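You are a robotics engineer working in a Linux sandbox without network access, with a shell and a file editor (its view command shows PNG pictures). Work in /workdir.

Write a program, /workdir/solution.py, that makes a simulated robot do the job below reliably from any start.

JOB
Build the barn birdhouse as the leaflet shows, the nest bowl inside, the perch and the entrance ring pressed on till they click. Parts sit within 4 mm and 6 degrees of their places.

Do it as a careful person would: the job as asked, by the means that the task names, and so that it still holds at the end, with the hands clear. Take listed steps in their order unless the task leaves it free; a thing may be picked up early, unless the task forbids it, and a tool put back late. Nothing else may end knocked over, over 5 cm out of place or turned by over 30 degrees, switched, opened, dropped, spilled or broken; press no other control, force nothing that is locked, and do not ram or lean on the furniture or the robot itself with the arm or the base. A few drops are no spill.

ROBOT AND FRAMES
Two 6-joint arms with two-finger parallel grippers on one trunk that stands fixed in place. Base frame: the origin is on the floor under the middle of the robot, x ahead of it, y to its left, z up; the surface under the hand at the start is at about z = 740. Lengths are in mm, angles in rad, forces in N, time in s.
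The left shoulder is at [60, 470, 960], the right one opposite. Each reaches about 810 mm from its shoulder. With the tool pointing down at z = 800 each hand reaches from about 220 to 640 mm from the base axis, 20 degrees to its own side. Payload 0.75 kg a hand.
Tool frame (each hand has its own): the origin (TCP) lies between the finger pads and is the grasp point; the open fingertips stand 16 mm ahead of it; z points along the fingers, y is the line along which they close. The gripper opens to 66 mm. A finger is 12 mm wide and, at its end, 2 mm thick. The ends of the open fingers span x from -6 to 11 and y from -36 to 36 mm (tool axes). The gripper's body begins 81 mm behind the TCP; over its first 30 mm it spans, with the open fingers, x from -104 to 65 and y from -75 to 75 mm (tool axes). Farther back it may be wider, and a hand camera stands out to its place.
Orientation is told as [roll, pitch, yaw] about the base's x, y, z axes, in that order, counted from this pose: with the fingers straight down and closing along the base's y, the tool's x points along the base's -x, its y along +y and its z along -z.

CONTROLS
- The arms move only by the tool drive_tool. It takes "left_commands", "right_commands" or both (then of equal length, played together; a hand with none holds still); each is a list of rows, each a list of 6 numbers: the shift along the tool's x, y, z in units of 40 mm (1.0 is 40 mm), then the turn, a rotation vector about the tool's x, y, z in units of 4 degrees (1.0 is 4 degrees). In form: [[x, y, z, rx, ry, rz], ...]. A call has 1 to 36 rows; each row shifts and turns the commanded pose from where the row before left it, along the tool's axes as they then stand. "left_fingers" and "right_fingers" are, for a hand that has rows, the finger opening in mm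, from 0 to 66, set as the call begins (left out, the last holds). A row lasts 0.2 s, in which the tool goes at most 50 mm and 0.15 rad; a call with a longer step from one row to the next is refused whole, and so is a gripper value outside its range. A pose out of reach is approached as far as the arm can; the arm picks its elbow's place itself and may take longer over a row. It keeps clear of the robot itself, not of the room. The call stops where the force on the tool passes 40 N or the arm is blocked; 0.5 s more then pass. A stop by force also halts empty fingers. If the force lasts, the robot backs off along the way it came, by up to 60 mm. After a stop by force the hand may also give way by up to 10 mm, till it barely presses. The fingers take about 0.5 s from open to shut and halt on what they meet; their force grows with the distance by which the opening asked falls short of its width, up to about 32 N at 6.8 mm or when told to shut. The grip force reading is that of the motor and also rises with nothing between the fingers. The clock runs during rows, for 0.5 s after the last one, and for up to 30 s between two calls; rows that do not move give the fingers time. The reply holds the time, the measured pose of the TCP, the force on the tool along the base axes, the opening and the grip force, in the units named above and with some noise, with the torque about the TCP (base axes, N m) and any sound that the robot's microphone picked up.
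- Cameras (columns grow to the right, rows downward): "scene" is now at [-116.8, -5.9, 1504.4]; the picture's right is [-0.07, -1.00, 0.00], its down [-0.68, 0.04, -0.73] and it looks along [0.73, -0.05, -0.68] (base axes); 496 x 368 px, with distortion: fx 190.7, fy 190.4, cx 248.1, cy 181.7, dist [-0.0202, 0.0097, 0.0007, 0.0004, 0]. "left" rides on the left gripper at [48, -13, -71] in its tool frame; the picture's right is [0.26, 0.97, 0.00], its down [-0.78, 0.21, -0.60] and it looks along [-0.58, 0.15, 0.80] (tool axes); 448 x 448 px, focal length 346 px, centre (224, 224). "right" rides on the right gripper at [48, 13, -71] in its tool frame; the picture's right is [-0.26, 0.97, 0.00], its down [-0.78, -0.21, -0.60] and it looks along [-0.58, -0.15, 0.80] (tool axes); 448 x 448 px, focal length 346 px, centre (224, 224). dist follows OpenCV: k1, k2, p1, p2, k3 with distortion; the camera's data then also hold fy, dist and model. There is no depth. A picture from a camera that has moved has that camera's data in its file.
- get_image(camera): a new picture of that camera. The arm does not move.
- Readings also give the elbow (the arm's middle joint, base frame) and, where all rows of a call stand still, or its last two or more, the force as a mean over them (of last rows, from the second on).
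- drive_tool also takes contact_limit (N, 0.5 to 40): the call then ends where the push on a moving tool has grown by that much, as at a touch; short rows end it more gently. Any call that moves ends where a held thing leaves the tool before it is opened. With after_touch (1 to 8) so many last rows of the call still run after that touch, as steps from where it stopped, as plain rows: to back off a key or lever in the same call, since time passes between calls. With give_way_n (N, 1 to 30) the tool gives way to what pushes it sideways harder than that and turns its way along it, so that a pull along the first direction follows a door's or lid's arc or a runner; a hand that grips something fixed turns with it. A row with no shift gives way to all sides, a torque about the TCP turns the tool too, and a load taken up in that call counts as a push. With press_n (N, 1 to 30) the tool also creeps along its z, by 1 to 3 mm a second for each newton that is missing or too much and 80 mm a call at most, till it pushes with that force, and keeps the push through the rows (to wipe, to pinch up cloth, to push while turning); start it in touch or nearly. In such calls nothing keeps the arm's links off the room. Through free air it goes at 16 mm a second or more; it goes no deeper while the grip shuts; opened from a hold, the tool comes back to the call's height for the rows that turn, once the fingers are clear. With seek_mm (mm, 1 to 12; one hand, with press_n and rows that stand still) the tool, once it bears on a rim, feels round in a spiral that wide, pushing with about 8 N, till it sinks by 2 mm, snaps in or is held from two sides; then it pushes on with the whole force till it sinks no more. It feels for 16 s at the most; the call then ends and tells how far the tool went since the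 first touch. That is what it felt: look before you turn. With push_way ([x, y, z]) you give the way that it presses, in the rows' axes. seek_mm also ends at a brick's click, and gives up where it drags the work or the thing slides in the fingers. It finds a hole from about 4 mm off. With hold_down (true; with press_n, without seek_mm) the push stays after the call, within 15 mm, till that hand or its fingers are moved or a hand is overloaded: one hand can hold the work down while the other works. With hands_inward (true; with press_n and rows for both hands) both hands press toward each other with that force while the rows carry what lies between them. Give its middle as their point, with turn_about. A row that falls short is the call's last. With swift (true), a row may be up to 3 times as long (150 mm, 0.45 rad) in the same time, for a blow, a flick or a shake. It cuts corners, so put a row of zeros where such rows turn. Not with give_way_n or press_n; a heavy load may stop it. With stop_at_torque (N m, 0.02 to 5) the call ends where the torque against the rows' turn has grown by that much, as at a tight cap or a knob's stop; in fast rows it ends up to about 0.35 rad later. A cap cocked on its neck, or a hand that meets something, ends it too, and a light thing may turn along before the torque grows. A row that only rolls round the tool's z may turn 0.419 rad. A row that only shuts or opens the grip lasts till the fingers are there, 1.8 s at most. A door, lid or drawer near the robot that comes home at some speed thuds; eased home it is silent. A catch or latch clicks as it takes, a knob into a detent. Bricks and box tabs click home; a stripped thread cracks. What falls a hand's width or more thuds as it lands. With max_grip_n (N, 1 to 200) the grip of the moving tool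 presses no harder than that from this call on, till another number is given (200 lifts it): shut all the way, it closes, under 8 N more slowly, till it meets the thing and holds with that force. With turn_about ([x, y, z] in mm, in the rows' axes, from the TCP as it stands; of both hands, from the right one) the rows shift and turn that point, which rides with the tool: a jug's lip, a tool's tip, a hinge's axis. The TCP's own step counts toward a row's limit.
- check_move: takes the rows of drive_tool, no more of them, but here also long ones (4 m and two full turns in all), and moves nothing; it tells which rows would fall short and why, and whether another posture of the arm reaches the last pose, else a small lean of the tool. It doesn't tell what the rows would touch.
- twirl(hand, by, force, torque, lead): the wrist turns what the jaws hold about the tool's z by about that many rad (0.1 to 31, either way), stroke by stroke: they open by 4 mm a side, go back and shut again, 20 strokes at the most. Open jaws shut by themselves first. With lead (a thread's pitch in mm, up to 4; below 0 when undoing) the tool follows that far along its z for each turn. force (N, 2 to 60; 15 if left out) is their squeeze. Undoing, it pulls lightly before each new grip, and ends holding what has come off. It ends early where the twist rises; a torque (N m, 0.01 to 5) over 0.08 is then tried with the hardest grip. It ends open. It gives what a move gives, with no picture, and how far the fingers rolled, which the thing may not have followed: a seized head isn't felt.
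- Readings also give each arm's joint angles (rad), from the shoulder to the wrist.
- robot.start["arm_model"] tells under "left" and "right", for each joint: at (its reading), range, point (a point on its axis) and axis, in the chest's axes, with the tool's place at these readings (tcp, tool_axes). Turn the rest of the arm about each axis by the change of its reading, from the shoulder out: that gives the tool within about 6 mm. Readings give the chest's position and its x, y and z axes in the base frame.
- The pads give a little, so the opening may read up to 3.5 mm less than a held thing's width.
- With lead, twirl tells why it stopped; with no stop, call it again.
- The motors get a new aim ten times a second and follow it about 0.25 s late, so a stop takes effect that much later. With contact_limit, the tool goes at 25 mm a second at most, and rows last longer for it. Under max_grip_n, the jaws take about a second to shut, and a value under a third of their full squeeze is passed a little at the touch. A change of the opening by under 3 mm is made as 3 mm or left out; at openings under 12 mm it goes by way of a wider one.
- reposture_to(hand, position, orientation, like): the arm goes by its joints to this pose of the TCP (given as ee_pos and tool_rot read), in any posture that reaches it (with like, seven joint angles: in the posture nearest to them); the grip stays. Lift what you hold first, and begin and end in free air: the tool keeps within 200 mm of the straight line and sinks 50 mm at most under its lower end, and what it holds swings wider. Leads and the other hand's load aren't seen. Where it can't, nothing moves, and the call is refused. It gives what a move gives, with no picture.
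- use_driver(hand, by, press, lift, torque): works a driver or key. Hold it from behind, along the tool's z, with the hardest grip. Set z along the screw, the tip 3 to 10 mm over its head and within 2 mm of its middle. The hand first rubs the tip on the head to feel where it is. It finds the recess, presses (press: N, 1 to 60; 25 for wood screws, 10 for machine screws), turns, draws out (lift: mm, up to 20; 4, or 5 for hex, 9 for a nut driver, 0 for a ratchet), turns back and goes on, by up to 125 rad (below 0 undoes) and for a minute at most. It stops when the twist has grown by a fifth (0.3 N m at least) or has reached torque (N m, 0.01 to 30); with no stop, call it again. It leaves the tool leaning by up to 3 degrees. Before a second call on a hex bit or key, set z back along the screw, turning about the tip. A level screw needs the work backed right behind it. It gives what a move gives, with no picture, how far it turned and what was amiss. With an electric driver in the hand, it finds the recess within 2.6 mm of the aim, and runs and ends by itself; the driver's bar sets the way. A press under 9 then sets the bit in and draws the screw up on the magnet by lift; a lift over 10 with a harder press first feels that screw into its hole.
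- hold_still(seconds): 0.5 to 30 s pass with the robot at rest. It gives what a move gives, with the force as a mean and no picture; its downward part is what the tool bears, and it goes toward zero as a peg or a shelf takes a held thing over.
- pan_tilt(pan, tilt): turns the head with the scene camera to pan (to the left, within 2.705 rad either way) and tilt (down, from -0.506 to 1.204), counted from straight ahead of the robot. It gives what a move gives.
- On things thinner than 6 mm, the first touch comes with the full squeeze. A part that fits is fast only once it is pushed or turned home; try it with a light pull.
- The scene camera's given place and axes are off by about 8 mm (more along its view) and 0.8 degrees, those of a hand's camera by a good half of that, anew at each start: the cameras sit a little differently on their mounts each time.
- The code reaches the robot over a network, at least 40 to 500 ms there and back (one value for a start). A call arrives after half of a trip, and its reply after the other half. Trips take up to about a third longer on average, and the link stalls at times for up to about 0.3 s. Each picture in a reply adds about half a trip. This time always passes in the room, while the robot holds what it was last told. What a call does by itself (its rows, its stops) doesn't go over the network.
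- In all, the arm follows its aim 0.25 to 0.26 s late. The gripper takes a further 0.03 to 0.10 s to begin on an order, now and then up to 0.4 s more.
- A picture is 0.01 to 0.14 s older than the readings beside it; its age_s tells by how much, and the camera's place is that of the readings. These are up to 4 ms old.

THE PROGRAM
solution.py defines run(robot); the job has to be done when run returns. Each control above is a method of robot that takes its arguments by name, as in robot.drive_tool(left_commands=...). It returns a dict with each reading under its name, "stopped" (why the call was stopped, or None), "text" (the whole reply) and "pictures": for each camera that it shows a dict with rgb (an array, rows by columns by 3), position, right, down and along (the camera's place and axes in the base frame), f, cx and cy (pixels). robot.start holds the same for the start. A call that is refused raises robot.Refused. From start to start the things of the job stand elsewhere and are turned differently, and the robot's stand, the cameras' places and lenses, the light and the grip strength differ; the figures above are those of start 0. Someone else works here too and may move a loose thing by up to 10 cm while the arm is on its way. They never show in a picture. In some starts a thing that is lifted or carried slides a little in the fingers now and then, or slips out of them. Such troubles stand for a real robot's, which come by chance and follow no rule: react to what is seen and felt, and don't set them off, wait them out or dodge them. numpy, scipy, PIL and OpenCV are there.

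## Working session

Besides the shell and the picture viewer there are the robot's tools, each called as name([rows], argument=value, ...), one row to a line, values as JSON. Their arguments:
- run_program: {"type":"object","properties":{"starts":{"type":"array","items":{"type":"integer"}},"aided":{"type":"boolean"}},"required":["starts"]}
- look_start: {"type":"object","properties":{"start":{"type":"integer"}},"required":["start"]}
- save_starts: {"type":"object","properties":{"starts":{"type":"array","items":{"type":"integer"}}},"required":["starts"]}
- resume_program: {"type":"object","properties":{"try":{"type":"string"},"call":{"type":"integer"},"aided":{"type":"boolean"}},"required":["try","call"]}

Start 0 reads:
time: 0.0
left_ee_pos: [342.7, 241.2, 1076.0]
left_tool_rot: [0.008, 0.009, -0.002]
left_ft_force: [-0.4, 0.6, 0.1]
left_moment: [0.0, 0.0, 0.0]
left_gripper_width: 66.0
left_gripper_force: 0.0
left_joint angles: [0.682, 0.024, 0.0, 1.489, -0.002, 1.642, 0.679]
left_elbow: [112.0, 428.1, 1257.9]
right_ee_pos: [278.8, -81.1, 1087.6]
right_tool_rot: [-0.01, 0.005, 0.0]
right_ft_force: [-0.3, -0.2, 0.6]
right_moment: [-0.06, -0.02, 0.05]
right_gripper_width: 66.0
right_gripper_force: 0.1
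right_joint angles: [1.058, 0.337, 0.0, 1.018, 0.0, 1.798, 1.058]
right_elbow: [135.9, -334.0, 1223.0]
chest position: [0.0, 0.0, 959.8]
chest axes: [[1.0, 0.0, 0.0], [0.0, 1.0, 0.0], [0.0, 0.0, 1.0]]
head pan, tilt: [-0.065, 0.754]
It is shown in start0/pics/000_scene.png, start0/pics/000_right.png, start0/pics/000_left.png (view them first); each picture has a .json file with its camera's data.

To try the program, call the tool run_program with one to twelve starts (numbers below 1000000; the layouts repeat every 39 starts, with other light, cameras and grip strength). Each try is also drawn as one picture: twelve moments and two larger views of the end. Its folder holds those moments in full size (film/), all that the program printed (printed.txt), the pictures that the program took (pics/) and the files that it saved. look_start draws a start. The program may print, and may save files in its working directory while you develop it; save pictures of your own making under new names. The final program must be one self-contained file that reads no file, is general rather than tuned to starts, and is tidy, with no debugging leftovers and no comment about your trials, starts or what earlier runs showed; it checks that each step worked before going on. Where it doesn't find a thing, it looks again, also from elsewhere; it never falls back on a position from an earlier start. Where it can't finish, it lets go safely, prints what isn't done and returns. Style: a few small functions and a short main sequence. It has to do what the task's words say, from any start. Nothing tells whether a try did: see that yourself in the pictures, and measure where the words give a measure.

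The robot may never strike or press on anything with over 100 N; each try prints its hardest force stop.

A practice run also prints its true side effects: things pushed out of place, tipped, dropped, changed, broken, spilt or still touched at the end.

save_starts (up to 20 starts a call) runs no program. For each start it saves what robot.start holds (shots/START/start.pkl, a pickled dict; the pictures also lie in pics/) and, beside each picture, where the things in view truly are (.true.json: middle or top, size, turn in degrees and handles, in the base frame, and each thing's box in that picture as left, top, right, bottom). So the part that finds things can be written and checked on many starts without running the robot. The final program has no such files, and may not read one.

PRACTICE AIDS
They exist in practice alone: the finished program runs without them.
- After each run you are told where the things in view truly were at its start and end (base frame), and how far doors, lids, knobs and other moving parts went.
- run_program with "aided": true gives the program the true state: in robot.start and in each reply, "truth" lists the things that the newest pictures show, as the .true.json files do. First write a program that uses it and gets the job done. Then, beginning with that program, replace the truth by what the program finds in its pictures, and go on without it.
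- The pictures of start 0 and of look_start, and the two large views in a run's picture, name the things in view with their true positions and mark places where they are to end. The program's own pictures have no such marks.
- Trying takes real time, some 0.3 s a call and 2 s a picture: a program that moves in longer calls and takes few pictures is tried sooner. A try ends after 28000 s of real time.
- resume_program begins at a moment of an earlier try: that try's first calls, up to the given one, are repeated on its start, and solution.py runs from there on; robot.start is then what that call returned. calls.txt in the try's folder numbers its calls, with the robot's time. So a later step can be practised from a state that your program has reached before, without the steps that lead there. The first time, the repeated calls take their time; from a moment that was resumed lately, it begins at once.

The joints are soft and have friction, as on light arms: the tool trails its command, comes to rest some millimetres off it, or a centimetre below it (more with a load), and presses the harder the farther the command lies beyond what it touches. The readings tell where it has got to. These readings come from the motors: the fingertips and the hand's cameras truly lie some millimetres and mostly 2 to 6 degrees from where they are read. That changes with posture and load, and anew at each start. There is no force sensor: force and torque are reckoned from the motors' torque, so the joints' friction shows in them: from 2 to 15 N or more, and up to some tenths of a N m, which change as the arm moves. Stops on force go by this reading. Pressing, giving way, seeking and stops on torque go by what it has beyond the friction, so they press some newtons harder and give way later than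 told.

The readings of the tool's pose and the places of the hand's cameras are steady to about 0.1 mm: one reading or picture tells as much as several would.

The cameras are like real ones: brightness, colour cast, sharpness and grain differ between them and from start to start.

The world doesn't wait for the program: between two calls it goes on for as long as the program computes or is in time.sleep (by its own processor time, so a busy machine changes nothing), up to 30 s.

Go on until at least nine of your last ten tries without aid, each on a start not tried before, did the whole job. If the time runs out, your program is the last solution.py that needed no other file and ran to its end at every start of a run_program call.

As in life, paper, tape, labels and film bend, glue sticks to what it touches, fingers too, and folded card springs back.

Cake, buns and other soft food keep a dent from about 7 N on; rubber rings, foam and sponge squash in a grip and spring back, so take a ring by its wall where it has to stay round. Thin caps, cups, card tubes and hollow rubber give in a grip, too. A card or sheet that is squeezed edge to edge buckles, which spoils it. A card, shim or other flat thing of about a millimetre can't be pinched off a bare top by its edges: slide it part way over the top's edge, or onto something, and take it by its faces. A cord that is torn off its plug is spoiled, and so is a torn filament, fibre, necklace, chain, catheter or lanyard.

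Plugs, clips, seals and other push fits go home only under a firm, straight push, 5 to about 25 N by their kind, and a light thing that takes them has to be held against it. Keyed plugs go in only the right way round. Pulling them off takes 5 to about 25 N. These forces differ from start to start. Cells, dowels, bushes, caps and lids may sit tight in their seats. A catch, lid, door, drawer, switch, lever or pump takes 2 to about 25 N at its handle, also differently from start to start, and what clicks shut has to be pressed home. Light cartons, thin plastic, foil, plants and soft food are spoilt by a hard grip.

```bash
cd /workdir; ls -laR . | head -50; cat start0/pics/*.json; nproc; free -g; python3 -V
```

```text
.:
total 16
drwxr-xr-x  4 agent agent 4096 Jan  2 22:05 .
drwxr-xr-x 22 root  root  4096 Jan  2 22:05 ..
drwxr-xr-x  2 agent agent 4096 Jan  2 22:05 pics
drwxr-xr-x  3 agent agent 4096 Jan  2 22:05 start0

./pics:
total 8
drwxr-xr-x 2 agent agent 4096 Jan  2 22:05 .
drwxr-xr-x 4 agent agent 4096 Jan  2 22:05 ..

./start0:
total 12
drwxr-xr-x 3 agent agent 4096 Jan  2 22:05 .
drwxr-xr-x 4 agent agent 4096 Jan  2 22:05 ..
drwxr-xr-x 2 agent agent 4096 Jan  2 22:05 pics

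./start0/pics:
total 836
drwxr-xr-x 2 agent agent   4096 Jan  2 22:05 .
drwxr-xr-x 3 agent agent   4096 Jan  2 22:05 ..
-rw-r--r-- 1 agent agent    195 Jan  1  1970 000_left.json
-rw-r--r-- 1 agent agent 315402 Jan  1  1970 000_left.png
-rw-r--r-- 1 agent agent    197 Jan  1  1970 000_right.json
-rw-r--r-- 1 agent agent 258075 Jan  1  1970 000_right.png
-rw-r--r-- 1 agent agent    275 Jan  1  1970 000_scene.json
-rw-r--r-- 1 agent agent 250897 Jan  1  1970 000_scene.png
{"position": [294.6, 227.8, 1146.8], "right": [-0.2536, 0.9672, 0.0118], "down": [0.7815, 0.1977, 0.5918], "along": [0.5701, 0.1594, -0.806], "f": 345.8, "cx": 224.0, "cy": 224.0, "age_s": 0.034}{"position": [231.8, -67.5, 1157.1], "right": [0.2569, 0.9664, -0.0107], "down": [0.7787, -0.2004, 0.5945], "along": [0.5724, -0.1611, -0.804], "f": 345.8, "cx": 224.0, "cy": 224.0, "age_s": 0.055}{"position": [-116.8, -5.9, 1504.4], "right": [-0.0653, -0.9979, 0.0], "down": [-0.6832, 0.0447, -0.7289], "along": [0.7273, -0.0476, -0.6847], "f": 190.7, "cx": 248.1, "cy": 181.7, "fy": 190.4, "dist": [-0.0202, 0.0097, 0.0007, 0.0004, 0], "model": "radial", "age_s": 0.033}2
               total        used        free      shared  buff/cache   available
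Mem:               3           0           3           0           0           3
Swap:              0           0           0
Python 3.13.15
```

View /workdir/start0/pics/000_scene.png

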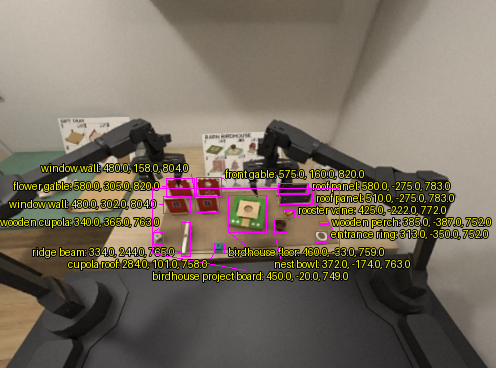

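View /workdir/start0/pics/000_right.png

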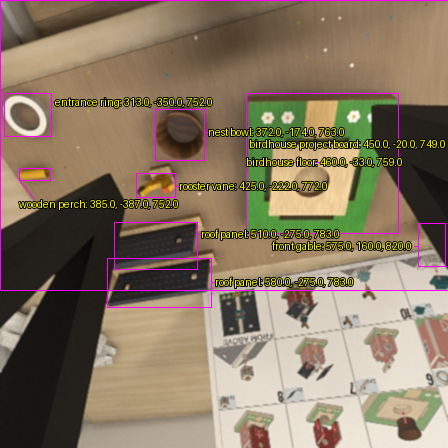

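View /workdir/start0/pics/000_left.png

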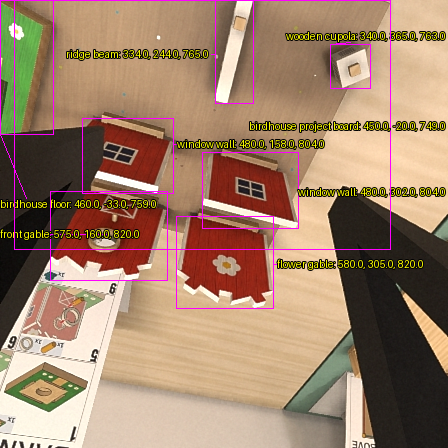

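save_starts(starts=[0,1,2,3,4,5,6,7,8,9,10,11,12,13,14,15,16,17,18,19])

```text
shots/0: start.pkl, pics/000_scene.true.json, pics/000_right.true.json, pics/000_left.true.json
shots/1: start.pkl, pics/000_scene.true.json, pics/000_right.true.json, pics/000_left.true.json
shots/2: start.pkl, pics/000_scene.true.json, pics/000_right.true.json, pics/000_left.true.json
shots/3: start.pkl, pics/000_scene.true.json, pics/000_right.true.json, pics/000_left.true.json
shots/4: start.pkl, pics/000_scene.true.json, pics/000_right.true.json, pics/000_left.true.json
shots/5: start.pkl, pics/000_scene.true.json, pics/000_right.true.json, pics/000_left.true.json
shots/6: start.pkl, pics/000_scene.true.json, pics/000_right.true.json, pics/000_left.true.json
shots/7: start.pkl, pics/000_scene.true.json, pics/000_right.true.json, pics/000_left.true.json
shots/8: start.pkl, pics/000_scene.true.json, pics/000_right.true.json, pics/000_left.true.json
shots/9: start.pkl, pics/000_scene.true.json, pics/000_right.true.json, pics/000_left.true.json
shots/10: start.pkl, pics/000_scene.true.json, pics/000_right.true.json, pics/000_left.true.json
shots/11: start.pkl, pics/000_scene.true.json, pics/000_right.true.json, pics/000_left.true.json
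shots/12: start.pkl, pics/000_scene.true.json, pics/000_right.true.json, pics/000_left.true.json
shots/13: start.pkl, pics/000_scene.true.json, pics/000_right.true.json, pics/000_left.true.json
shots/14: start.pkl, pics/000_scene.true.json, pics/000_right.true.json, pics/000_left.true.json
shots/15: start.pkl, pics/000_scene.true.json, pics/000_right.true.json, pics/000_left.true.json
shots/16: start.pkl, pics/000_scene.true.json, pics/000_right.true.json, pics/000_left.true.json
shots/17: start.pkl, pics/000_scene.true.json, pics/000_right.true.json, pics/000_left.true.json
shots/18: start.pkl, pics/000_scene.true.json, pics/000_right.true.json, pics/000_left.true.json
shots/19: start.pkl, pics/000_scene.true.json, pics/000_right.true.json, pics/000_left.true.json
```

look_start(start=1)

```text
time: 0.0
left_ee_pos: [373.9, 187.9, 998.4]
left_tool_rot: [0.009, 0.008, -0.002]
left_ft_force: [-0.5, -1.4, -0.4]
left_moment: [-0.01, 0.01, -0.02]
left_gripper_width: 65.9
left_gripper_force: 0.1
left_joint angles: [0.733, 0.234, 0.0, 1.471, 0.0, 1.45, 0.731]
left_elbow: [155.0, 384.9, 1238.1]
right_ee_pos: [325.6, -139.1, 1008.9]
right_tool_rot: [-0.01, 0.009, 0.0]
right_ft_force: [0.0, 0.1, 0.0]
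right_moment: [0.0, 0.02, -0.02]
right_gripper_width: 65.9
right_gripper_force: 0.1
right_joint angles: [0.894, 0.237, 0.0, 1.429, 0.0, 1.489, 0.894]
right_elbow: [140.0, -369.9, 1238.0]
chest position: [-0.1, -0.1, 960.0]
chest axes: [[1.0, 0.0, 0.0], [0.0, 1.0, 0.0], [0.0, 0.0, 1.0]]
head pan, tilt: [-0.246, 0.763]
pictures: runs/002_start1/pics/000_scene.png, runs/002_start1/pics/000_right.png, runs/002_start1/pics/000_left.png
```

```bash
cd /workdir; ls shots/0 shots/0/pics; cat shots/0/pics/000_scene.true.json; echo; python3 -c "
import pickle
d=pickle.load(open('shots/0/start.pkl','rb'))
for k,v in d.items():
    if k=='pictures': print({c:{a:(b if a!='rgb' else b.shape) for a,b in p.items()} for c,p in v.items()})
    else: print(k,repr(v))
"; pip list 2>/dev/null
```

```text
shots/0:
pics
start.pkl

shots/0/pics:
000_left.json
000_left.png
000_left.true.json
000_right.json
000_right.png
000_right.true.json
000_scene.json
000_scene.png
000_scene.true.json
{"time_s": 0.0, "things": [{"name": "birdhouse floor", "centre": [460.0, -33.0, 759.0], "size": [160.0, 180.0, 26.0], "yaw": -103.0, "tilt": 0, "foot_top_z": [746.0, 772.0], "box": [228, 195, 266, 232]}, {"name": "nest bowl", "centre": [372.0, -174.0, 763.0], "size": [53.0, 53.0, 34.0], "yaw": 97.0, "tilt": 0, "foot_top_z": [746.0, 780.0], "box": [274, 219, 287, 232]}, {"name": "front gable", "centre": [575.0, 160.0, 820.0], "size": [116.0, 147.0, 17.0], "yaw": -90.0, "tilt": 90, "foot_top_z": [746.0, 893.0], "box": [196, 177, 221, 196]}, {"name": "flower gable", "centre": [580.0, 305.0, 820.0], "size": [116.0, 8.0, 147.0], "yaw": -90.0, "tilt": 0, "foot_top_z": [746.0, 893.0], "box": [166, 178, 194, 197]}, {"name": "window wall", "centre": [480.0, 302.0, 804.0], "size": [99.0, 8.0, 116.0], "yaw": -90.0, "tilt":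 0, "foot_top_z": [746.0, 862.0], "box": [163, 196, 190, 213]}, {"name": "roof panel", "centre": [580.0, -275.0, 783.0], "size": [74.0, 152.0, 8.0], "yaw": -170.0, "tilt": 90, "foot_top_z": [746.0, 820.0], "box": [278, 183, 308, 194]}, {"name": "window wall", "centre": [480.0, 158.0, 804.0], "size": [99.0, 8.0, 116.0], "yaw": -90.0, "tilt": 0, "foot_top_z": [746.0, 862.0], "box": [195, 196, 219, 212]}, {"name": "roof panel", "centre": [510.0, -275.0, 783.0], "size": [74.0, 152.0, 8.0], "yaw": -170.0, "tilt": 90, "foot_top_z": [746.0, 820.0], "box": [279, 193, 312, 204]}, {"name": "ridge beam", "centre": [334.0, 244.0, 765.0], "size": [14.0, 152.0, 39.0], "yaw": -87.0, "tilt": 0, "foot_top_z": [746.0, 785.0], "box": [181, 222, 190, 256]}, {"name": "wooden cupola", "centre": [340.0, 365.0, 763.0], "size": [28.0, 28.0, 35.0], "yaw": -139.0, "tilt": 0, "foot_top_z": [746.0, 781.0], "box": [153, 232, 163, 244]}, {"name": "cupola roof", "centre": [284.0, 101.0, 758.0], "size": [38.0, 38.0, 24.0], "yaw": 177.0, "tilt": 0, "foot_top_z": [746.0, 770.0], "box": [214, 243, 224, 253]}, {"name": "rooster vane", "centre": [425.0, -222.0, 772.0], "size": [49.0, 6.0, 53.0], "yaw": -90.0, "tilt": 0, "foot_top_z": [746.0, 799.0], "box": [283, 210, 294, 217]}, {"name": "entrance ring", "centre": [313.0, -350.0, 752.0], "size": [48.0, 48.0, 12.0], "yaw": 109.0, "tilt": 0, "foot_top_z": [746.0, 758.0], "box": [315, 231, 327, 242]}, {"name": "wooden perch", "centre": [385.0, -387.0, 752.0], "size": [13.0, 13.0, 36.0], "yaw": -8.0, "tilt": 90, "foot_top_z": [746.0, 759.0], "box": [319, 221, 328, 224]}, {"name": "birdhouse project board", "centre": [450.0, -20.0, 749.0], "size": [800.0, 340.0, 18.0], "yaw": -90.0, "tilt": 0, "foot_top_z": [740.0, 758.0], "box": [152, 188, 339, 253]}]}
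stopped None
text 'time: 0.0\nleft_ee_pos: [342.7, 241.2, 1076.0]\nleft_tool_rot: [0.008, 0.009, -0.002]\nleft_ft_force: [-0.4, 0.6, 0.1]\nleft_moment: [0.0, 0.0, 0.0]\nleft_gripper_width: 66.0\nleft_gripper_force: 0.0\nleft_joint angles: [0.682, 0.024, 0.0, 1.489, -0.002, 1.642, 0.679]\nleft_elbow: [112.0, 428.1, 1257.9]\nright_ee_pos: [278.8, -81.1, 1087.6]\nright_tool_rot: [-0.01, 0.005, 0.0]\nright_ft_force: [-0.3, -0.2, 0.6]\nright_moment: [-0.06, -0.02, 0.05]\nright_gripper_width: 66.0\nright_gripper_force: 0.1\nright_joint angles: [1.058, 0.337, 0.0, 1.018, 0.0, 1.798, 1.058]\nright_elbow: [135.9, -334.0, 1223.0]\nchest position: [0.0, 0.0, 959.8]\nchest axes: [[1.0, 0.0, 0.0], [0.0, 1.0, 0.0], [0.0, 0.0, 1.0]]\nhead pan, tilt: [-0.065, 0.754]'
time 0.0
left_ee_pos [342.7, 241.2, 1076.0]
left_tool_rot [0.008, 0.009, -0.002]
left_ft_force [-0.4, 0.6, 0.1]
left_moment [0.0, 0.0, 0.0]
left_gripper_width 66.0
left_gripper_force 0.0
left_joint angles [0.682, 0.024, 0.0, 1.489, -0.002, 1.642, 0.679]
left_elbow [112.0, 428.1, 1257.9]
right_ee_pos [278.8, -81.1, 1087.6]
right_tool_rot [-0.01, 0.005, 0.0]
right_ft_force [-0.3, -0.2, 0.6]
right_moment [-0.06, -0.02, 0.05]
right_gripper_width 66.0
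right_gripper_force 0.1
right_joint angles [1.058, 0.337, 0.0, 1.018, 0.0, 1.798, 1.058]
right_elbow [135.9, -334.0, 1223.0]
chest position [0.0, 0.0, 959.8]
chest axes [[1.0, 0.0, 0.0], [0.0, 1.0, 0.0], [0.0, 0.0, 1.0]]
head pan, tilt [-0.065, 0.754]
{'scene': {'position': array([-116.8,   -5.9, 1504.4]), 'right': array([-0.0653, -0.9979,  0.    ]), 'down': array([-0.6832,  0.0447, -0.7289]), 'along': array([ 0.7273, -0.0476, -0.6847]), 'f': 190.7, 'cx': 248.1, 'cy': 181.7, 'fy': 190.4, 'dist': array([-0.0202,  0.0097,  0.0007,  0.0004,  0.    ]), 'model': 'radial', 'age_s': 0.033, 'rgb': (368, 496, 3)}, 'right': {'position': array([ 231.8,  -67.5, 1157.1]), 'right': array([ 0.2569,  0.9664, -0.0107]), 'down': array([ 0.7787, -0.2004,  0.5945]), 'along': array([ 0.5724, -0.1611, -0.804 ]), 'f': 345.8, 'cx': 224.0, 'cy': 224.0, 'age_s': 0.055, 'rgb': (448, 448, 3)}, 'left': {'position': array([ 294.6,  227.8, 1146.8]), 'right': array([-0.2536,  0.9672,  0.0118]), 'down': array([0.7815, 0.1977, 0.5918]), 'along': array([ 0.5701,  0.1594, -0.806 ]), 'f': 345.8, 'cx': 224.0, 'cy': 224.0, 'age_s': 0.034, 'rgb': (448, 448, 3)}}
arm_model {'left': {'at': [0.68155, 0.02409, 0.0, 1.48911, -0.00122, 1.64166, 0.67963], 'range': [[-3.05433, 3.05433], [-1.81514, 1.22173], [0.0, 0.0], [0.03491, 3.10669], [-3.05433, 3.05433], [-1.8326, 2.19911], [-3.05433, 3.05433]], 'point': [[60.0, 470.0, -48.1], [60.0, 470.0, 0.0], [60.0, 470.0, 0.0], [111.9, 427.9, 298.5], [266.9, 302.1, 310.0], [344.5, 239.2, 315.7], [343.4, 240.2, 211.0]], 'axis': [[0.0, 0.0, -1.0], [0.63, 0.7766, 0.0], [0.0, 0.0, 0.0], [0.63, 0.7766, 0.0], [-0.7753, 0.629, -0.0575], [0.63, 0.7766, 0.0012], [0.0096, -0.0093, 0.9999]], 'slides': [False, False, False, False, False, False, False], 'tcp': [342.6, 241.1, 116.0], 'tool_axes':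 [[-1.0, 0.001, 0.0088], [0.0011, 1.0, 0.0093], [-0.0088, 0.0093, -0.9999]]}, 'right': {'at': [1.05854, 0.33772, 0.0, 1.0177, 0.00017, 1.79804, 1.05715], 'range': [[-3.05433, 3.05433], [-1.81514, 1.22173], [0.0, 0.0], [0.03491, 3.10669], [-3.05433, 3.05433], [-1.8326, 2.19911], [-3.05433, 3.05433]], 'point': [[60.0, -470.0, -48.0], [60.0, -470.0, 0.0], [60.0, -470.0, 0.0], [136.3, -334.4, 263.3], [232.0, -164.1, 306.1], [279.9, -78.9, 327.4], [279.3, -80.0, 222.7]], 'axis': [[0.0, 0.0, 1.0], [-0.8716, 0.4901, 0.0], [0.0, 0.0, 0.0], [-0.8716, 0.4901, 0.0], [0.4788, 0.8515, 0.2137], [-0.8717, 0.4901, 0.0002], [-0.006, -0.0103, -0.9999]], 'slides': [False, False, False, False, False, False, False], 'tcp': [278.8, -81.0, 127.7], 'tool_axes': [[-1.0, -0.0006, 0.0053], [-0.0006, 0.9999, -0.0103], [-0.0052, -0.0103, -0.9999]]}}
```

View /workdir/runs/002_start1/pics/000_scene.png

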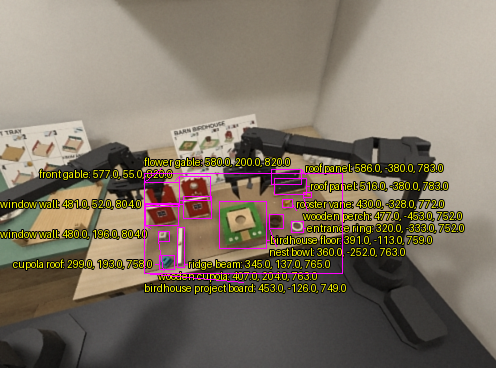

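save_starts(starts=[20,21,22,23,24,25,26,27,28,29,30,31,32,33,34,35,36,37,38])

```text
shots/20: start.pkl, pics/000_scene.true.json, pics/000_right.true.json, pics/000_left.true.json
shots/21: start.pkl, pics/000_scene.true.json, pics/000_right.true.json, pics/000_left.true.json
shots/22: start.pkl, pics/000_scene.true.json, pics/000_right.true.json, pics/000_left.true.json
shots/23: start.pkl, pics/000_scene.true.json, pics/000_right.true.json, pics/000_left.true.json
shots/24: start.pkl, pics/000_scene.true.json, pics/000_right.true.json, pics/000_left.true.json
shots/25: start.pkl, pics/000_scene.true.json, pics/000_right.true.json, pics/000_left.true.json
shots/26: start.pkl, pics/000_scene.true.json, pics/000_right.true.json, pics/000_left.true.json
shots/27: start.pkl, pics/000_scene.true.json, pics/000_right.true.json, pics/000_left.true.json
shots/28: start.pkl, pics/000_scene.true.json, pics/000_right.true.json, pics/000_left.true.json
shots/29: start.pkl, pics/000_scene.true.json, pics/000_right.true.json, pics/000_left.true.json
shots/30: start.pkl, pics/000_scene.true.json, pics/000_right.true.json, pics/000_left.true.json
shots/31: start.pkl, pics/000_scene.true.json, pics/000_right.true.json, pics/000_left.true.json
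shots/32: start.pkl, pics/000_scene.true.json, pics/000_right.true.json, pics/000_left.true.json
shots/33: start.pkl, pics/000_scene.true.json, pics/000_right.true.json, pics/000_left.true.json
shots/34: start.pkl, pics/000_scene.true.json, pics/000_right.true.json, pics/000_left.true.json
shots/35: start.pkl, pics/000_scene.true.json, pics/000_right.true.json, pics/000_left.true.json
shots/36: start.pkl, pics/000_scene.true.json, pics/000_right.true.json, pics/000_left.true.json
shots/37: start.pkl, pics/000_scene.true.json, pics/000_right.true.json, pics/000_left.true.json
shots/38: start.pkl, pics/000_scene.true.json, pics/000_right.true.json, pics/000_left.true.json
```

```bash
cd /workdir; cat > tab.py <<'E'
import json,glob,collections
D=collections.defaultdict(list)
for s in range(39):
    t=json.load(open(f'shots/{s}/pics/000_scene.true.json'))['things']
    for x in t: D[x['name']].append((s,x['centre'],x['yaw'],x['tilt'],x['size']))
for k,v in D.items():
    print(k,len(v),v[0][4])
    print('  '+' | '.join(f"{s}:{c[0]:.0f},{c[1]:.0f},{c[2]:.0f} y{y:.0f} t{t}" for s,c,y,t,_ in v))
E
python3 tab.py; python3 -c "
import cv2,scipy,numpy;print(cv2.__version__,scipy.__version__,numpy.__version__)"; python3 -c "import matplotlib"; python3 -c "import mujoco"; which gcc g++ cc
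```

```text
birdhouse floor 39 [160.0, 180.0, 26.0]
  0:460,-33,759 y-103 t0 | 1:391,-113,759 y-89 t0 | 2:470,-20,759 y-90 t0 | 3:394,-40,759 y-171 t0 | 4:441,-48,759 y2 t0 | 5:567,-1,759 y-96 t0 | 6:412,23,759 y-90 t0 | 7:470,-20,759 y-90 t0 | 8:488,-46,759 y104 t0 | 9:422,-124,759 y-55 t0 | 10:470,-20,759 y-90 t0 | 11:417,81,759 y90 t0 | 12:530,-36,759 y-167 t0 | 13:383,-141,759 y-1 t0 | 14:597,-29,759 y178 t0 | 15:521,-92,759 y-94 t0 | 16:420,-20,759 y-90 t0 | 17:492,-18,759 y70 t0 | 18:404,-129,759 y89 t0 | 19:486,-89,759 y179 t0 | 20:544,14,759 y-91 t0 | 21:563,-175,759 y-108 t0 | 22:564,-114,759 y42 t0 | 23:571,44,759 y-80 t0 | 24:420,30,759 y-90 t0 | 25:471,-34,759 y-90 t0 | 26:420,30,759 y-90 t0 | 27:555,-19,759 y11 t0 | 28:479,-102,759 y-17 t0 | 29:401,-71,759 y-165 t0 | 30:500,-147,759 y-120 t0 | 31:523,-56,759 y8 t0 | 32:479,-115,759 y12 t0 | 33:391,44,759 y175 t0 | 34:420,-120,759 y-90 t0 | 35:403,16,759 y10 t0 | 36:566,-283,759 y6 t0 | 37:380,-119,759 y-107 t0 | 38:409,-34,759 y0 t0
nest bowl 39 [53.0, 53.0, 34.0]
  0:372,-174,763 y97 t0 | 1:360,-252,763 y-179 t0 | 2:415,-152,763 y-37 t0 | 3:648,-60,763 y-109 t0 | 4:547,-199,763 y107 t0 | 5:407,-118,763 y-98 t0 | 6:586,25,763 y-127 t0 | 7:637,-71,763 y-101 t0 | 8:392,-187,763 y-90 t0 | 9:603,-155,763 y-115 t0 | 10:390,-180,763 y-90 t0 | 11:627,-89,763 y69 t0 | 12:389,54,763 y-97 t0 | 13:578,-151,763 y-31 t0 | 14:392,-149,763 y136 t0 | 15:390,-230,763 y-90 t0 | 16:585,37,763 y-97 t0 | 17:340,-130,763 y-90 t0 | 18:561,-225,763 y56 t0 | 19:370,-241,763 y21 t0 | 20:390,-130,763 y-90 t0 | 21:457,-7,763 y94 t0 | 22:387,-129,763 y20 t0 | 23:408,-149,763 y77 t0 | 24:370,-94,763 y87 t0 | 25:390,-180,763 y-90 t0 | 26:340,-130,763 y-90 t0 | 27:405,-140,763 y169 t0 | 28:336,-235,763 y-91 t0 | 29:390,-280,763 y-90 t0 |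 30:340,-280,763 y-90 t0 | 31:390,-180,763 y-90 t0 | 32:460,-277,763 y116 t0 | 33:354,-109,763 y-12 t0 | 34:590,-188,763 y-74 t0 | 35:417,-152,763 y92 t0 | 36:426,-156,763 y158 t0 | 37:586,-171,763 y38 t0 | 38:585,-186,763 y51 t0
front gable 39 [116.0, 147.0, 17.0]
  0:575,160,820 y-90 t90 | 1:577,55,820 y-89 t90 | 2:625,160,820 y-90 t90 | 3:625,160,820 y-90 t90 | 4:675,110,820 y-90 t90 | 5:620,208,820 y-89 t90 | 6:569,202,820 y-90 t90 | 7:625,160,820 y-90 t90 | 8:627,153,820 y-90 t90 | 9:625,60,820 y-90 t90 | 10:625,160,820 y-90 t90 | 11:625,210,820 y-90 t90 | 12:622,159,820 y-90 t90 | 13:575,60,820 y-90 t90 | 14:625,210,820 y-90 t90 | 15:625,110,820 y-90 t90 | 16:575,160,820 y-90 t90 | 17:575,210,820 y-90 t90 | 18:574,50,820 y-90 t90 | 19:575,110,820 y-90 t90 | 20:625,210,820 y-90 t90 | 21:625,60,820 y-90 t90 | 22:625,110,820 y-90 t90 | 23:625,210,820 y-90 t90 | 24:575,210,820 y-90 t90 | 25:625,160,820 y-90 t90 | 26:575,210,820 y-90 t90 | 27:625,160,820 y-90 t90 | 28:575,102,820 y-91 t90 | 29:625,60,820 y-90 t90 | 30:575,60,820 y-90 t90 | 31:625,160,820 y-90 t90 | 32:668,56,820 y-89 t90 | 33:575,210,820 y-90 t90 | 34:575,60,820 y-90 t90 | 35:625,160,820 y-90 t90 | 36:626,-45,820 y-90 t90 | 37:575,60,820 y-90 t90 | 38:625,110,820 y-90 t90
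flower gable 39 [116.0, 8.0, 147.0]
  0:580,305,820 y-90 t0 | 1:580,200,820 y-89 t0 | 2:630,305,820 y-90 t0 | 3:630,305,820 y-90 t0 | 4:680,255,820 y-90 t0 | 5:622,353,820 y-89 t0 | 6:574,347,820 y-90 t0 | 7:630,305,820 y-90 t0 | 8:632,298,820 y-90 t0 | 9:630,205,820 y-90 t0 | 10:630,305,820 y-90 t0 | 11:630,355,820 y-90 t0 | 12:626,304,820 y-90 t0 | 13:580,205,820 y-90 t0 | 14:630,355,820 y-90 t0 | 15:630,255,820 y-90 t0 | 16:580,305,820 y-90 t0 | 17:580,355,820 y-90 t0 | 18:579,195,820 y-90 t0 | 19:580,255,820 y-90 t0 | 20:630,355,820 y-90 t0 | 21:630,205,820 y-90 t0 | 22:630,255,820 y-90 t0 | 23:630,355,820 y-90 t0 | 24:580,355,820 y-90 t0 | 25:630,305,820 y-90 t0 | 26:580,355,820 y-90 t0 | 27:630,305,820 y-90 t0 | 28:581,247,820 y-91 t0 | 29:630,205,820 y-90 t0 | 30:580,205,820 y-90 t0 | 31:630,305,820 y-90 t0 | 32:670,201,820 y-89 t0 | 33:580,355,820 y-90 t0 | 34:580,205,820 y-90 t0 | 35:630,305,820 y-90 t0 | 36:631,100,820 y-90 t0 | 37:580,205,820 y-90 t0 | 38:630,255,820 y-90 t0
window wall 78 [99.0, 8.0, 116.0]
  0:480,302,804 y-90 t0 | 0:480,158,804 y-90 t0 | 1:480,196,804 y-89 t0 | 1:481,52,804 y-89 t0 | 2:530,302,804 y-90 t0 | 2:530,158,804 y-90 t0 | 3:530,302,804 y-90 t0 | 3:530,158,804 y-90 t0 | 4:580,252,804 y-90 t0 | 4:580,108,804 y-90 t0 | 5:522,348,804 y-89 t0 | 5:525,204,804 y-89 t0 | 6:474,345,804 y-90 t0 | 6:473,201,804 y-90 t0 | 7:530,302,804 y-90 t0 | 7:530,158,804 y-90 t0 | 8:532,295,804 y-90 t0 | 8:532,151,804 y-90 t0 | 9:530,202,804 y-90 t0 | 9:530,58,804 y-90 t0 | 10:530,302,804 y-90 t0 | 10:530,158,804 y-90 t0 | 11:530,352,804 y-90 t0 | 11:530,208,804 y-90 t0 | 12:526,301,804 y-90 t0 | 12:526,157,804 y-90 t0 | 13:480,202,804 y-90 t0 | 13:480,58,804 y-90 t0 | 14:530,352,804 y-90 t0 | 14:530,208,804 y-90 t0 | 15:530,252,804 y-90 t0 | 15:530,108,804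 y-90 t0 | 16:480,302,804 y-90 t0 | 16:480,158,804 y-90 t0 | 17:480,352,804 y-90 t0 | 17:480,208,804 y-90 t0 | 18:479,192,804 y-90 t0 | 18:478,48,804 y-90 t0 | 19:480,252,804 y-90 t0 | 19:480,108,804 y-90 t0 | 20:530,352,804 y-90 t0 | 20:530,208,804 y-90 t0 | 21:530,202,804 y-90 t0 | 21:530,58,804 y-90 t0 | 22:530,252,804 y-90 t0 | 22:530,108,804 y-90 t0 | 23:530,352,804 y-90 t0 | 23:530,208,804 y-90 t0 | 24:480,352,804 y-90 t0 | 24:480,208,804 y-90 t0 | 25:530,302,804 y-90 t0 | 25:530,158,804 y-90 t0 | 26:480,352,804 y-90 t0 | 26:480,208,804 y-90 t0 | 27:530,302,804 y-90 t0 | 27:530,158,804 y-90 t0 | 28:481,245,804 y-91 t0 | 28:480,101,804 y-91 t0 | 29:530,202,804 y-90 t0 | 29:530,58,804 y-90 t0 | 30:480,202,804 y-90 t0 | 30:480,58,804 y-90 t0 | 31:530,302,804 y-90 t0 | 31:530,158,804 y-90 t0 | 32:570,197,804 y-89 t0 | 32:572,53,804 y-89 t0 | 33:480,352,804 y-90 t0 | 33:480,208,804 y-90 t0 | 34:480,202,804 y-90 t0 | 34:480,58,804 y-90 t0 | 35:530,302,804 y-90 t0 | 35:530,158,804 y-90 t0 | 36:531,97,804 y-90 t0 | 36:531,-47,804 y-90 t0 | 37:480,202,804 y-90 t0 | 37:480,58,804 y-90 t0 | 38:530,252,804 y-90 t0 | 38:530,108,804 y-90 t0
roof panel 78 [74.0, 152.0, 8.0]
  0:580,-275,783 y-170 t90 | 0:510,-275,783 y-170 t90 | 1:586,-380,783 y-91 t90 | 1:516,-380,783 y-91 t90 | 2:630,-275,783 y-158 t90 | 2:560,-275,783 y-158 t90 | 3:630,-275,783 y-22 t90 | 3:560,-275,783 y-22 t90 | 4:680,-325,783 y-23 t90 | 4:610,-325,783 y-23 t90 | 5:635,-226,783 y-175 t90 | 5:565,-228,783 y-175 t90 | 6:571,-233,783 y-158 t90 | 6:501,-233,783 y-158 t90 | 7:630,-275,783 y-158 t90 | 7:560,-275,783 y-158 t90 | 8:632,-282,783 y-168 t90 | 8:562,-282,783 y-168 t90 | 9:630,-375,783 y-59 t90 | 9:560,-375,783 y-59 t90 | 10:630,-275,783 y-156 t90 | 10:560,-275,783 y-156 t90 | 11:630,-225,783 y-60 t90 |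 11:560,-225,783 y-60 t90 | 12:628,-276,783 y-173 t90 | 12:558,-276,783 y-173 t90 | 13:580,-375,783 y-102 t90 | 13:510,-375,783 y-102 t90 | 14:630,-225,783 y-180 t90 | 14:560,-225,783 y-180 t90 | 15:630,-325,783 y-174 t90 | 15:560,-325,783 y-174 t90 | 16:580,-275,783 y-161 t90 | 16:510,-275,783 y-161 t90 | 17:580,-225,783 y-178 t90 | 17:510,-225,783 y-178 t90 | 18:578,-385,783 y-159 t90 | 18:508,-385,783 y-159 t90 | 19:580,-325,783 y-175 t90 | 19:510,-325,783 y-175 t90 | 20:630,-225,783 y-174 t90 | 20:560,-225,783 y-174 t90 | 21:630,-375,783 y-179 t90 | 21:560,-375,783 y-179 t90 | 22:630,-325,783 y-177 t90 | 22:560,-325,783 y-177 t90 | 23:630,-225,783 y-173 t90 | 23:560,-225,783 y-173 t90 | 24:580,-225,783 y-160 t90 | 24:510,-225,783 y-160 t90 | 25:630,-275,783 y-166 t90 | 25:560,-275,783 y-166 t90 | 26:580,-225,783 y-159 t90 | 26:510,-225,783 y-159 t90 | 27:630,-275,783 y-173 t90 | 27:560,-275,783 y-173 t90 | 28:575,-333,783 y-175 t90 | 28:505,-332,783 y-175 t90 | 29:630,-375,783 y-38 t90 | 29:560,-375,783 y-38 t90 | 30:580,-375,783 y-175 t90 | 30:510,-375,783 y-175 t90 | 31:630,-275,783 y-175 t90 | 31:560,-275,783 y-175 t90 | 32:679,-379,783 y-103 t90 | 32:609,-380,783 y-103 t90 | 33:580,-225,783 y-121 t90 | 33:510,-225,783 y-121 t90 | 34:580,-375,783 y-160 t90 | 34:510,-375,783 y-160 t90 | 35:630,-275,783 y-34 t90 | 35:560,-275,783 y-34 t90 | 36:630,-480,783 y-178 t90 | 36:560,-480,783 y-178 t90 | 37:580,-375,783 y-98 t90 | 37:510,-375,783 y-98 t90 | 38:630,-325,783 y-39 t90 | 38:560,-325,783 y-39 t90
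ridge beam 39 [14.0, 152.0, 39.0]
  0:334,244,765 y-87 t0 | 1:345,137,765 y-93 t0 | 2:471,175,765 y25 t0 | 3:438,161,765 y22 t0 | 4:739,224,747 y178 t90 | 5:446,205,765 y137 t0 | 6:362,292,765 y179 t0 | 7:390,183,765 y-44 t0 | 8:402,210,765 y115 t0 | 9:440,130,765 y0 t0 | 10:440,230,765 y0 t0 | 11:353,256,765 y-143 t0 | 12:434,177,765 y-123 t0 | 13:391,84,765 y0 t0 | 14:297,290,747 y176 t90 | 15:382,73,765 y124 t0 | 16:446,162,765 y-174 t0 | 17:390,280,765 y0 t0 | 18:426,93,765 y17 t0 | 19:430,136,765 y-16 t0 | 20:377,171,765 y-87 t0 | 21:297,140,747 y-177 t90 | 22:445,112,765 y2 t0 | 23:424,230,765 y86 t0 | 24:418,214,765 y165 t0 | 25:583,167,765 y9 t0 | 26:401,217,765 y169 t0 | 27:428,197,765 y168 t0 | 28:426,198,765 y-24 t0 | 29:440,130,765 y0 t0 | 30:390,130,765 y0 t0 | 31:355,197,765 y-138 t0 | 32:480,155,765 y-164 t0 | 33:430,237,765 y13 t0 | 34:282,-40,765 y167 t0 | 35:437,256,765 y0 t0 | 36:475,-9,765 y-165 t0 | 37:423,126,765 y6 t0 | 38:332,239,765 y2 t0
wooden cupola 36 [28.0, 28.0, 35.0]
  0:340,365,763 y-139 t0 | 1:407,204,763 y-10 t0 | 2:359,364,763 y-17 t0 | 4:444,306,763 y-81 t0 | 5:373,384,763 y-115 t0 | 6:324,415,763 y-120 t0 | 7:370,372,763 y-118 t0 | 8:484,347,763 y93 t0 | 9:426,320,757 y20 t0 | 10:493,348,763 y42 t0 | 11:505,455,757 y-122 t0 | 12:356,361,763 y-103 t0 | 13:340,273,763 y-111 t0 | 14:386,373,763 y-104 t0 | 15:420,346,761 y55 t11 | 16:312,325,763 y14 t0 | 17:353,335,763 y-90 t0 | 19:384,276,763 y-147 t0 | 20:479,394,763 y178 t0 | 21:578,294,761 y-3 t15 | 22:447,255,763 y-25 t0 | 23:452,384,763 y-121 t0 | 24:435,380,763 y-153 t0 | 25:383,318,763 y8 t0 | 26:387,400,763 y-150 t0 | 27:438,313,763 y73 t0 | 28:363,320,763 y12 t0 | 29:385,278,763 y-153 t0 | 30:523,264,763 y46 t0 | 31:405,307,763 y-89 t0 | 33:430,349,763 y127 t0 | 34:414,275,763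 y67 t0 | 35:508,391,761 y-178 t17 | 36:448,183,762 y27 t16 | 37:377,251,763 y-29 t0 | 38:426,329,763 y23 t0
cupola roof 37 [38.0, 38.0, 24.0]
  0:284,101,758 y177 t0 | 1:299,193,758 y134 t0 | 2:340,301,758 y-179 t0 | 3:422,281,758 y-93 t0 | 4:463,136,758 y-26 t0 | 5:328,-64,758 y-103 t15 | 6:276,5,758 y-28 t0 | 7:333,20,758 y124 t0 | 8:352,100,758 y144 t0 | 9:323,68,757 y-36 t11 | 10:340,351,758 y70 t0 | 11:485,289,758 y114 t0 | 12:365,-82,758 y-47 t0 | 13:299,106,758 y-141 t0 | 15:377,182,758 y-96 t0 | 16:303,222,758 y-147 t0 | 17:302,40,758 y58 t0 | 18:627,142,757 y33 t10 | 19:316,-120,758 y-178 t0 | 20:383,281,758 y85 t0 | 21:322,17,757 y-27 t11 | 22:489,169,758 y93 t0 | 23:372,158,758 y18 t0 | 24:340,237,758 y30 t0 | 25:347,199,758 y-72 t0 | 26:432,333,758 y-101 t0 | 28:291,44,758 y128 t0 | 29:581,171,758 y16 t0 | 30:300,143,758 y85 t0 | 31:366,35,758 y113 t0 | 32:393,279,757 y125 t11 | 33:286,433,758 y65 t14 | 34:289,138,758 y154 t0 | 35:355,348,758 y-79 t0 | 36:339,38,758 y92 t0 | 37:293,29,758 y72 t0 | 38:369,105,758 y-52 t0
rooster vane 39 [49.0, 6.0, 53.0]
  0:425,-222,772 y-90 t0 | 1:430,-328,772 y-89 t0 | 2:475,-221,772 y-90 t0 | 3:475,-221,772 y-90 t0 | 4:525,-271,772 y-90 t0 | 5:478,-176,772 y-89 t0 | 6:416,-179,772 y-90 t0 | 7:475,-221,772 y-90 t0 | 8:477,-228,772 y-90 t0 | 9:475,-322,772 y-90 t0 | 10:475,-221,772 y-90 t0 | 11:475,-171,772 y-90 t0 | 12:472,-223,772 y-90 t0 | 13:425,-322,772 y-90 t0 | 14:475,-172,772 y-90 t0 | 15:475,-271,772 y-90 t0 | 16:425,-222,772 y-90 t0 | 17:425,-172,772 y-90 t0 | 18:423,-331,772 y-90 t0 | 19:425,-272,772 y-90 t0 | 20:475,-171,772 y-90 t0 | 21:475,-321,772 y-90 t0 | 22:475,-271,772 y-90 t0 | 23:475,-171,772 y-90 t0 | 24:425,-171,772 y-90 t0 | 25:475,-221,772 y-90 t0 | 26:425,-172,772 y-90 t0 | 27:475,-221,772 y-90 t0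 | 28:420,-278,772 y-91 t0 | 29:475,-322,772 y-90 t0 | 30:425,-321,772 y-90 t0 | 31:475,-222,772 y-90 t0 | 32:523,-328,772 y-89 t0 | 33:425,-172,772 y-90 t0 | 34:425,-322,772 y-90 t0 | 35:475,-222,772 y-90 t0 | 36:475,-426,772 y-90 t0 | 37:425,-322,772 y-90 t0 | 38:475,-272,772 y-90 t0
entrance ring 39 [48.0, 48.0, 12.0]
  0:313,-350,752 y109 t0 | 1:320,-333,752 y151 t0 | 2:500,-302,752 y-158 t0 | 3:481,-305,752 y-138 t0 | 4:412,-270,752 y12 t0 | 5:329,-132,751 y-160 t14 | 6:332,-198,752 y113 t0 | 7:333,-154,752 y-150 t0 | 8:375,-295,752 y-22 t0 | 9:354,-351,752 y-24 t0 | 10:331,-261,752 y-116 t0 | 11:341,-259,752 y107 t0 | 12:357,-301,752 y-161 t0 | 13:314,-294,752 y77 t0 | 14:361,-303,752 y1 t0 | 15:379,-299,752 y-166 t0 | 16:353,-296,752 y144 t0 | 17:306,-239,752 y41 t0 | 18:271,-184,751 y-80 t12 | 19:271,-368,750 y13 t11 | 20:358,-319,752 y-35 t0 | 21:422,-370,752 y-94 t0 | 22:418,-317,752 y-176 t0 | 23:390,-220,752 y-90 t0 | 24:288,-255,752 y-67 t0 | 25:420,-268,752 y-7 t0 | 26:284,-249,752 y86 t0 | 27:325,-9,751 y170 t13 | 28:348,-349,752 y-60 t0 | 29:328,-371,752 y119 t14 | 30:281,-395,752 y129 t0 | 31:324,-280,751 y73 t12 | 32:474,-356,752 y6 t0 | 33:379,-214,752 y-18 t0 | 34:467,-387,752 y-5 t0 | 35:336,-331,752 y31 t0 | 36:334,-263,752 y51 t0 | 37:325,-339,752 y-156 t0 | 38:425,-316,752 y28 t0
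wooden perch 35 [13.0, 13.0, 36.0]
  0:385,-387,752 y-8 t90 | 1:477,-453,752 y133 t90 | 2:371,-326,752 y73 t90 | 4:432,-434,752 y-39 t90 | 5:535,-312,752 y80 t90 | 6:321,-288,752 y67 t90 | 7:577,-386,752 y162 t90 | 8:433,-407,752 y-74 t90 | 10:510,-316,752 y-136 t90 | 11:511,-275,752 y-113 t90 | 13:448,-415,752 y70 t90 | 14:459,-316,752 y2 t90 | 15:589,-440,752 y-138 t90 | 16:341,-385,752 y-173 t90 | 17:469,-359,752 y45 t90 | 18:461,-439,752 y28 t90 | 19:484,-437,752 y-161 t90 | 20:475,-375,751 y-17 t108 | 21:511,-492,752 y169 t90 | 22:527,-365,752 y-35 t90 | 23:384,-346,752 y-41 t90 | 24:378,-273,752 y-180 t90 | 26:377,-310,752 y-46 t90 | 27:367,-321,752 y-10 t90 | 28:336,-450,752 y-94 t90 | 29:431,-450,752 y-169 t90 | 30:391,-511,752 y96 t90 | 31:490,-401,752 y-155 t90 | 32:509,-528,752 y5 t113 | 33:367,-326,752 y71 t90 | 34:439,-475,752 y121 t90 | 35:447,-400,752 y-106 t90 | 36:393,-604,752 y-87 t90 | 37:435,-510,752 y59 t90 | 38:507,-467,752 y-35 t90
birdhouse project board 39 [800.0, 340.0, 18.0]
  0:450,-20,749 y-90 t0 | 1:453,-126,749 y-89 t0 | 2:500,-20,749 y-90 t0 | 3:500,-20,749 y-90 t0 | 4:550,-70,749 y-90 t0 | 5:499,26,749 y-89 t0 | 6:442,23,749 y-90 t0 | 7:500,-20,749 y-90 t0 | 8:502,-27,749 y-90 t0 | 9:500,-120,749 y-90 t0 | 10:500,-20,749 y-90 t0 | 11:500,30,749 y-90 t0 | 12:497,-21,749 y-90 t0 | 13:450,-120,749 y-90 t0 | 14:500,30,749 y-90 t0 | 15:500,-70,749 y-90 t0 | 16:450,-20,749 y-90 t0 | 17:450,30,749 y-90 t0 | 18:448,-130,749 y-90 t0 | 19:450,-70,749 y-90 t0 | 20:500,30,749 y-90 t0 | 21:500,-120,749 y-90 t0 | 22:500,-70,749 y-90 t0 | 23:500,30,749 y-90 t0 | 24:450,30,749 y-90 t0 | 25:500,-20,749 y-90 t0 | 26:450,30,749 y-90 t0 | 27:500,-20,749 y-90 t0 | 28:448,-77,749 y-91 t0 | 29:500,-120,749 y-90 t0 | 30:450,-120,749 y-90 t0 | 31:500,-20,749 y-90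 t0 | 32:545,-126,749 y-89 t0 | 33:450,30,749 y-90 t0 | 34:450,-120,749 y-90 t0 | 35:500,-20,749 y-90 t0 | 36:500,-225,749 y-90 t0 | 37:450,-120,749 y-90 t0 | 38:500,-70,749 y-90 t0
birdhouse leaflet 6 [420.0, 193.0, 265.0]
  6:761,4,873 y-86 t0 | 13:744,-107,873 y-93 t0 | 17:765,10,873 y-87 t0 | 19:747,-164,873 y-88 t0 | 29:818,-218,873 y-89 t0 | 37:751,-62,873 y-91 t0
4.12.0 1.16.1 2.3.5Traceback (most recent call last):
  File "<string>", line 1, in <module>
    import matplotlib
ModuleNotFoundError: No module named 'matplotlib'
which: no gcc in (/usr/local/sbin:/usr/local/bin:/usr/sbin:/usr/bin:/sbin:/bin)
which: no g++ in (/usr/local/sbin:/usr/local/bin:/usr/sbin:/usr/bin:/sbin:/bin)
which: no cc in (/usr/local/sbin:/usr/local/bin:/usr/sbin:/usr/bin:/sbin:/bin)
```

```bash
cd /workdir; cat > up.py <<'E'
import sys,cv2,numpy as np
# usage: up.py out scale cols files...
out,sc,cols=sys.argv[1],float(sys.argv[2]),int(sys.argv[3])
ims=[]
for f in sys.argv[4:]:
    rot=False;crop=None
    if '@' in f:
        f,c=f.split('@'); crop=[int(v) for v in c.split(',')]
    if f.endswith('+'): f=f[:-1];rot=True
    im=cv2.imread(f)
    if crop: im=im[crop[1]:crop[3],crop[0]:crop[2]]
    if rot: im=im[::-1,::-1]
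    ims.append(cv2.resize(im,None,fx=sc,fy=sc,interpolation=cv2.INTER_CUBIC if sc>=1 else cv2.INTER_AREA))
h=max(i.shape[0] for i in ims);w=max(i.shape[1] for i in ims)
rows=(len(ims)+cols-1)//cols
o=np.zeros((rows*h,cols*w,3),np.uint8)
for k,i in enumerate(ims):
    o[k//cols*h:k//cols*h+i.shape[0],k%cols*w:k%cols*w+i.shape[1]]=i
cv2.imwrite(out,o)
E
mkdir -p v; python3 up.py v/a.png 2 2 shots/0/pics/000_left.png+ shots/0/pics/000_right.png+ shots/1/pics/000_left.png+ shots/1/pics/000_right.png+; python3 up.py v/b.png 4 1 shots/0/pics/000_scene.png@50,100,400,280
```

```text
(no output)
```

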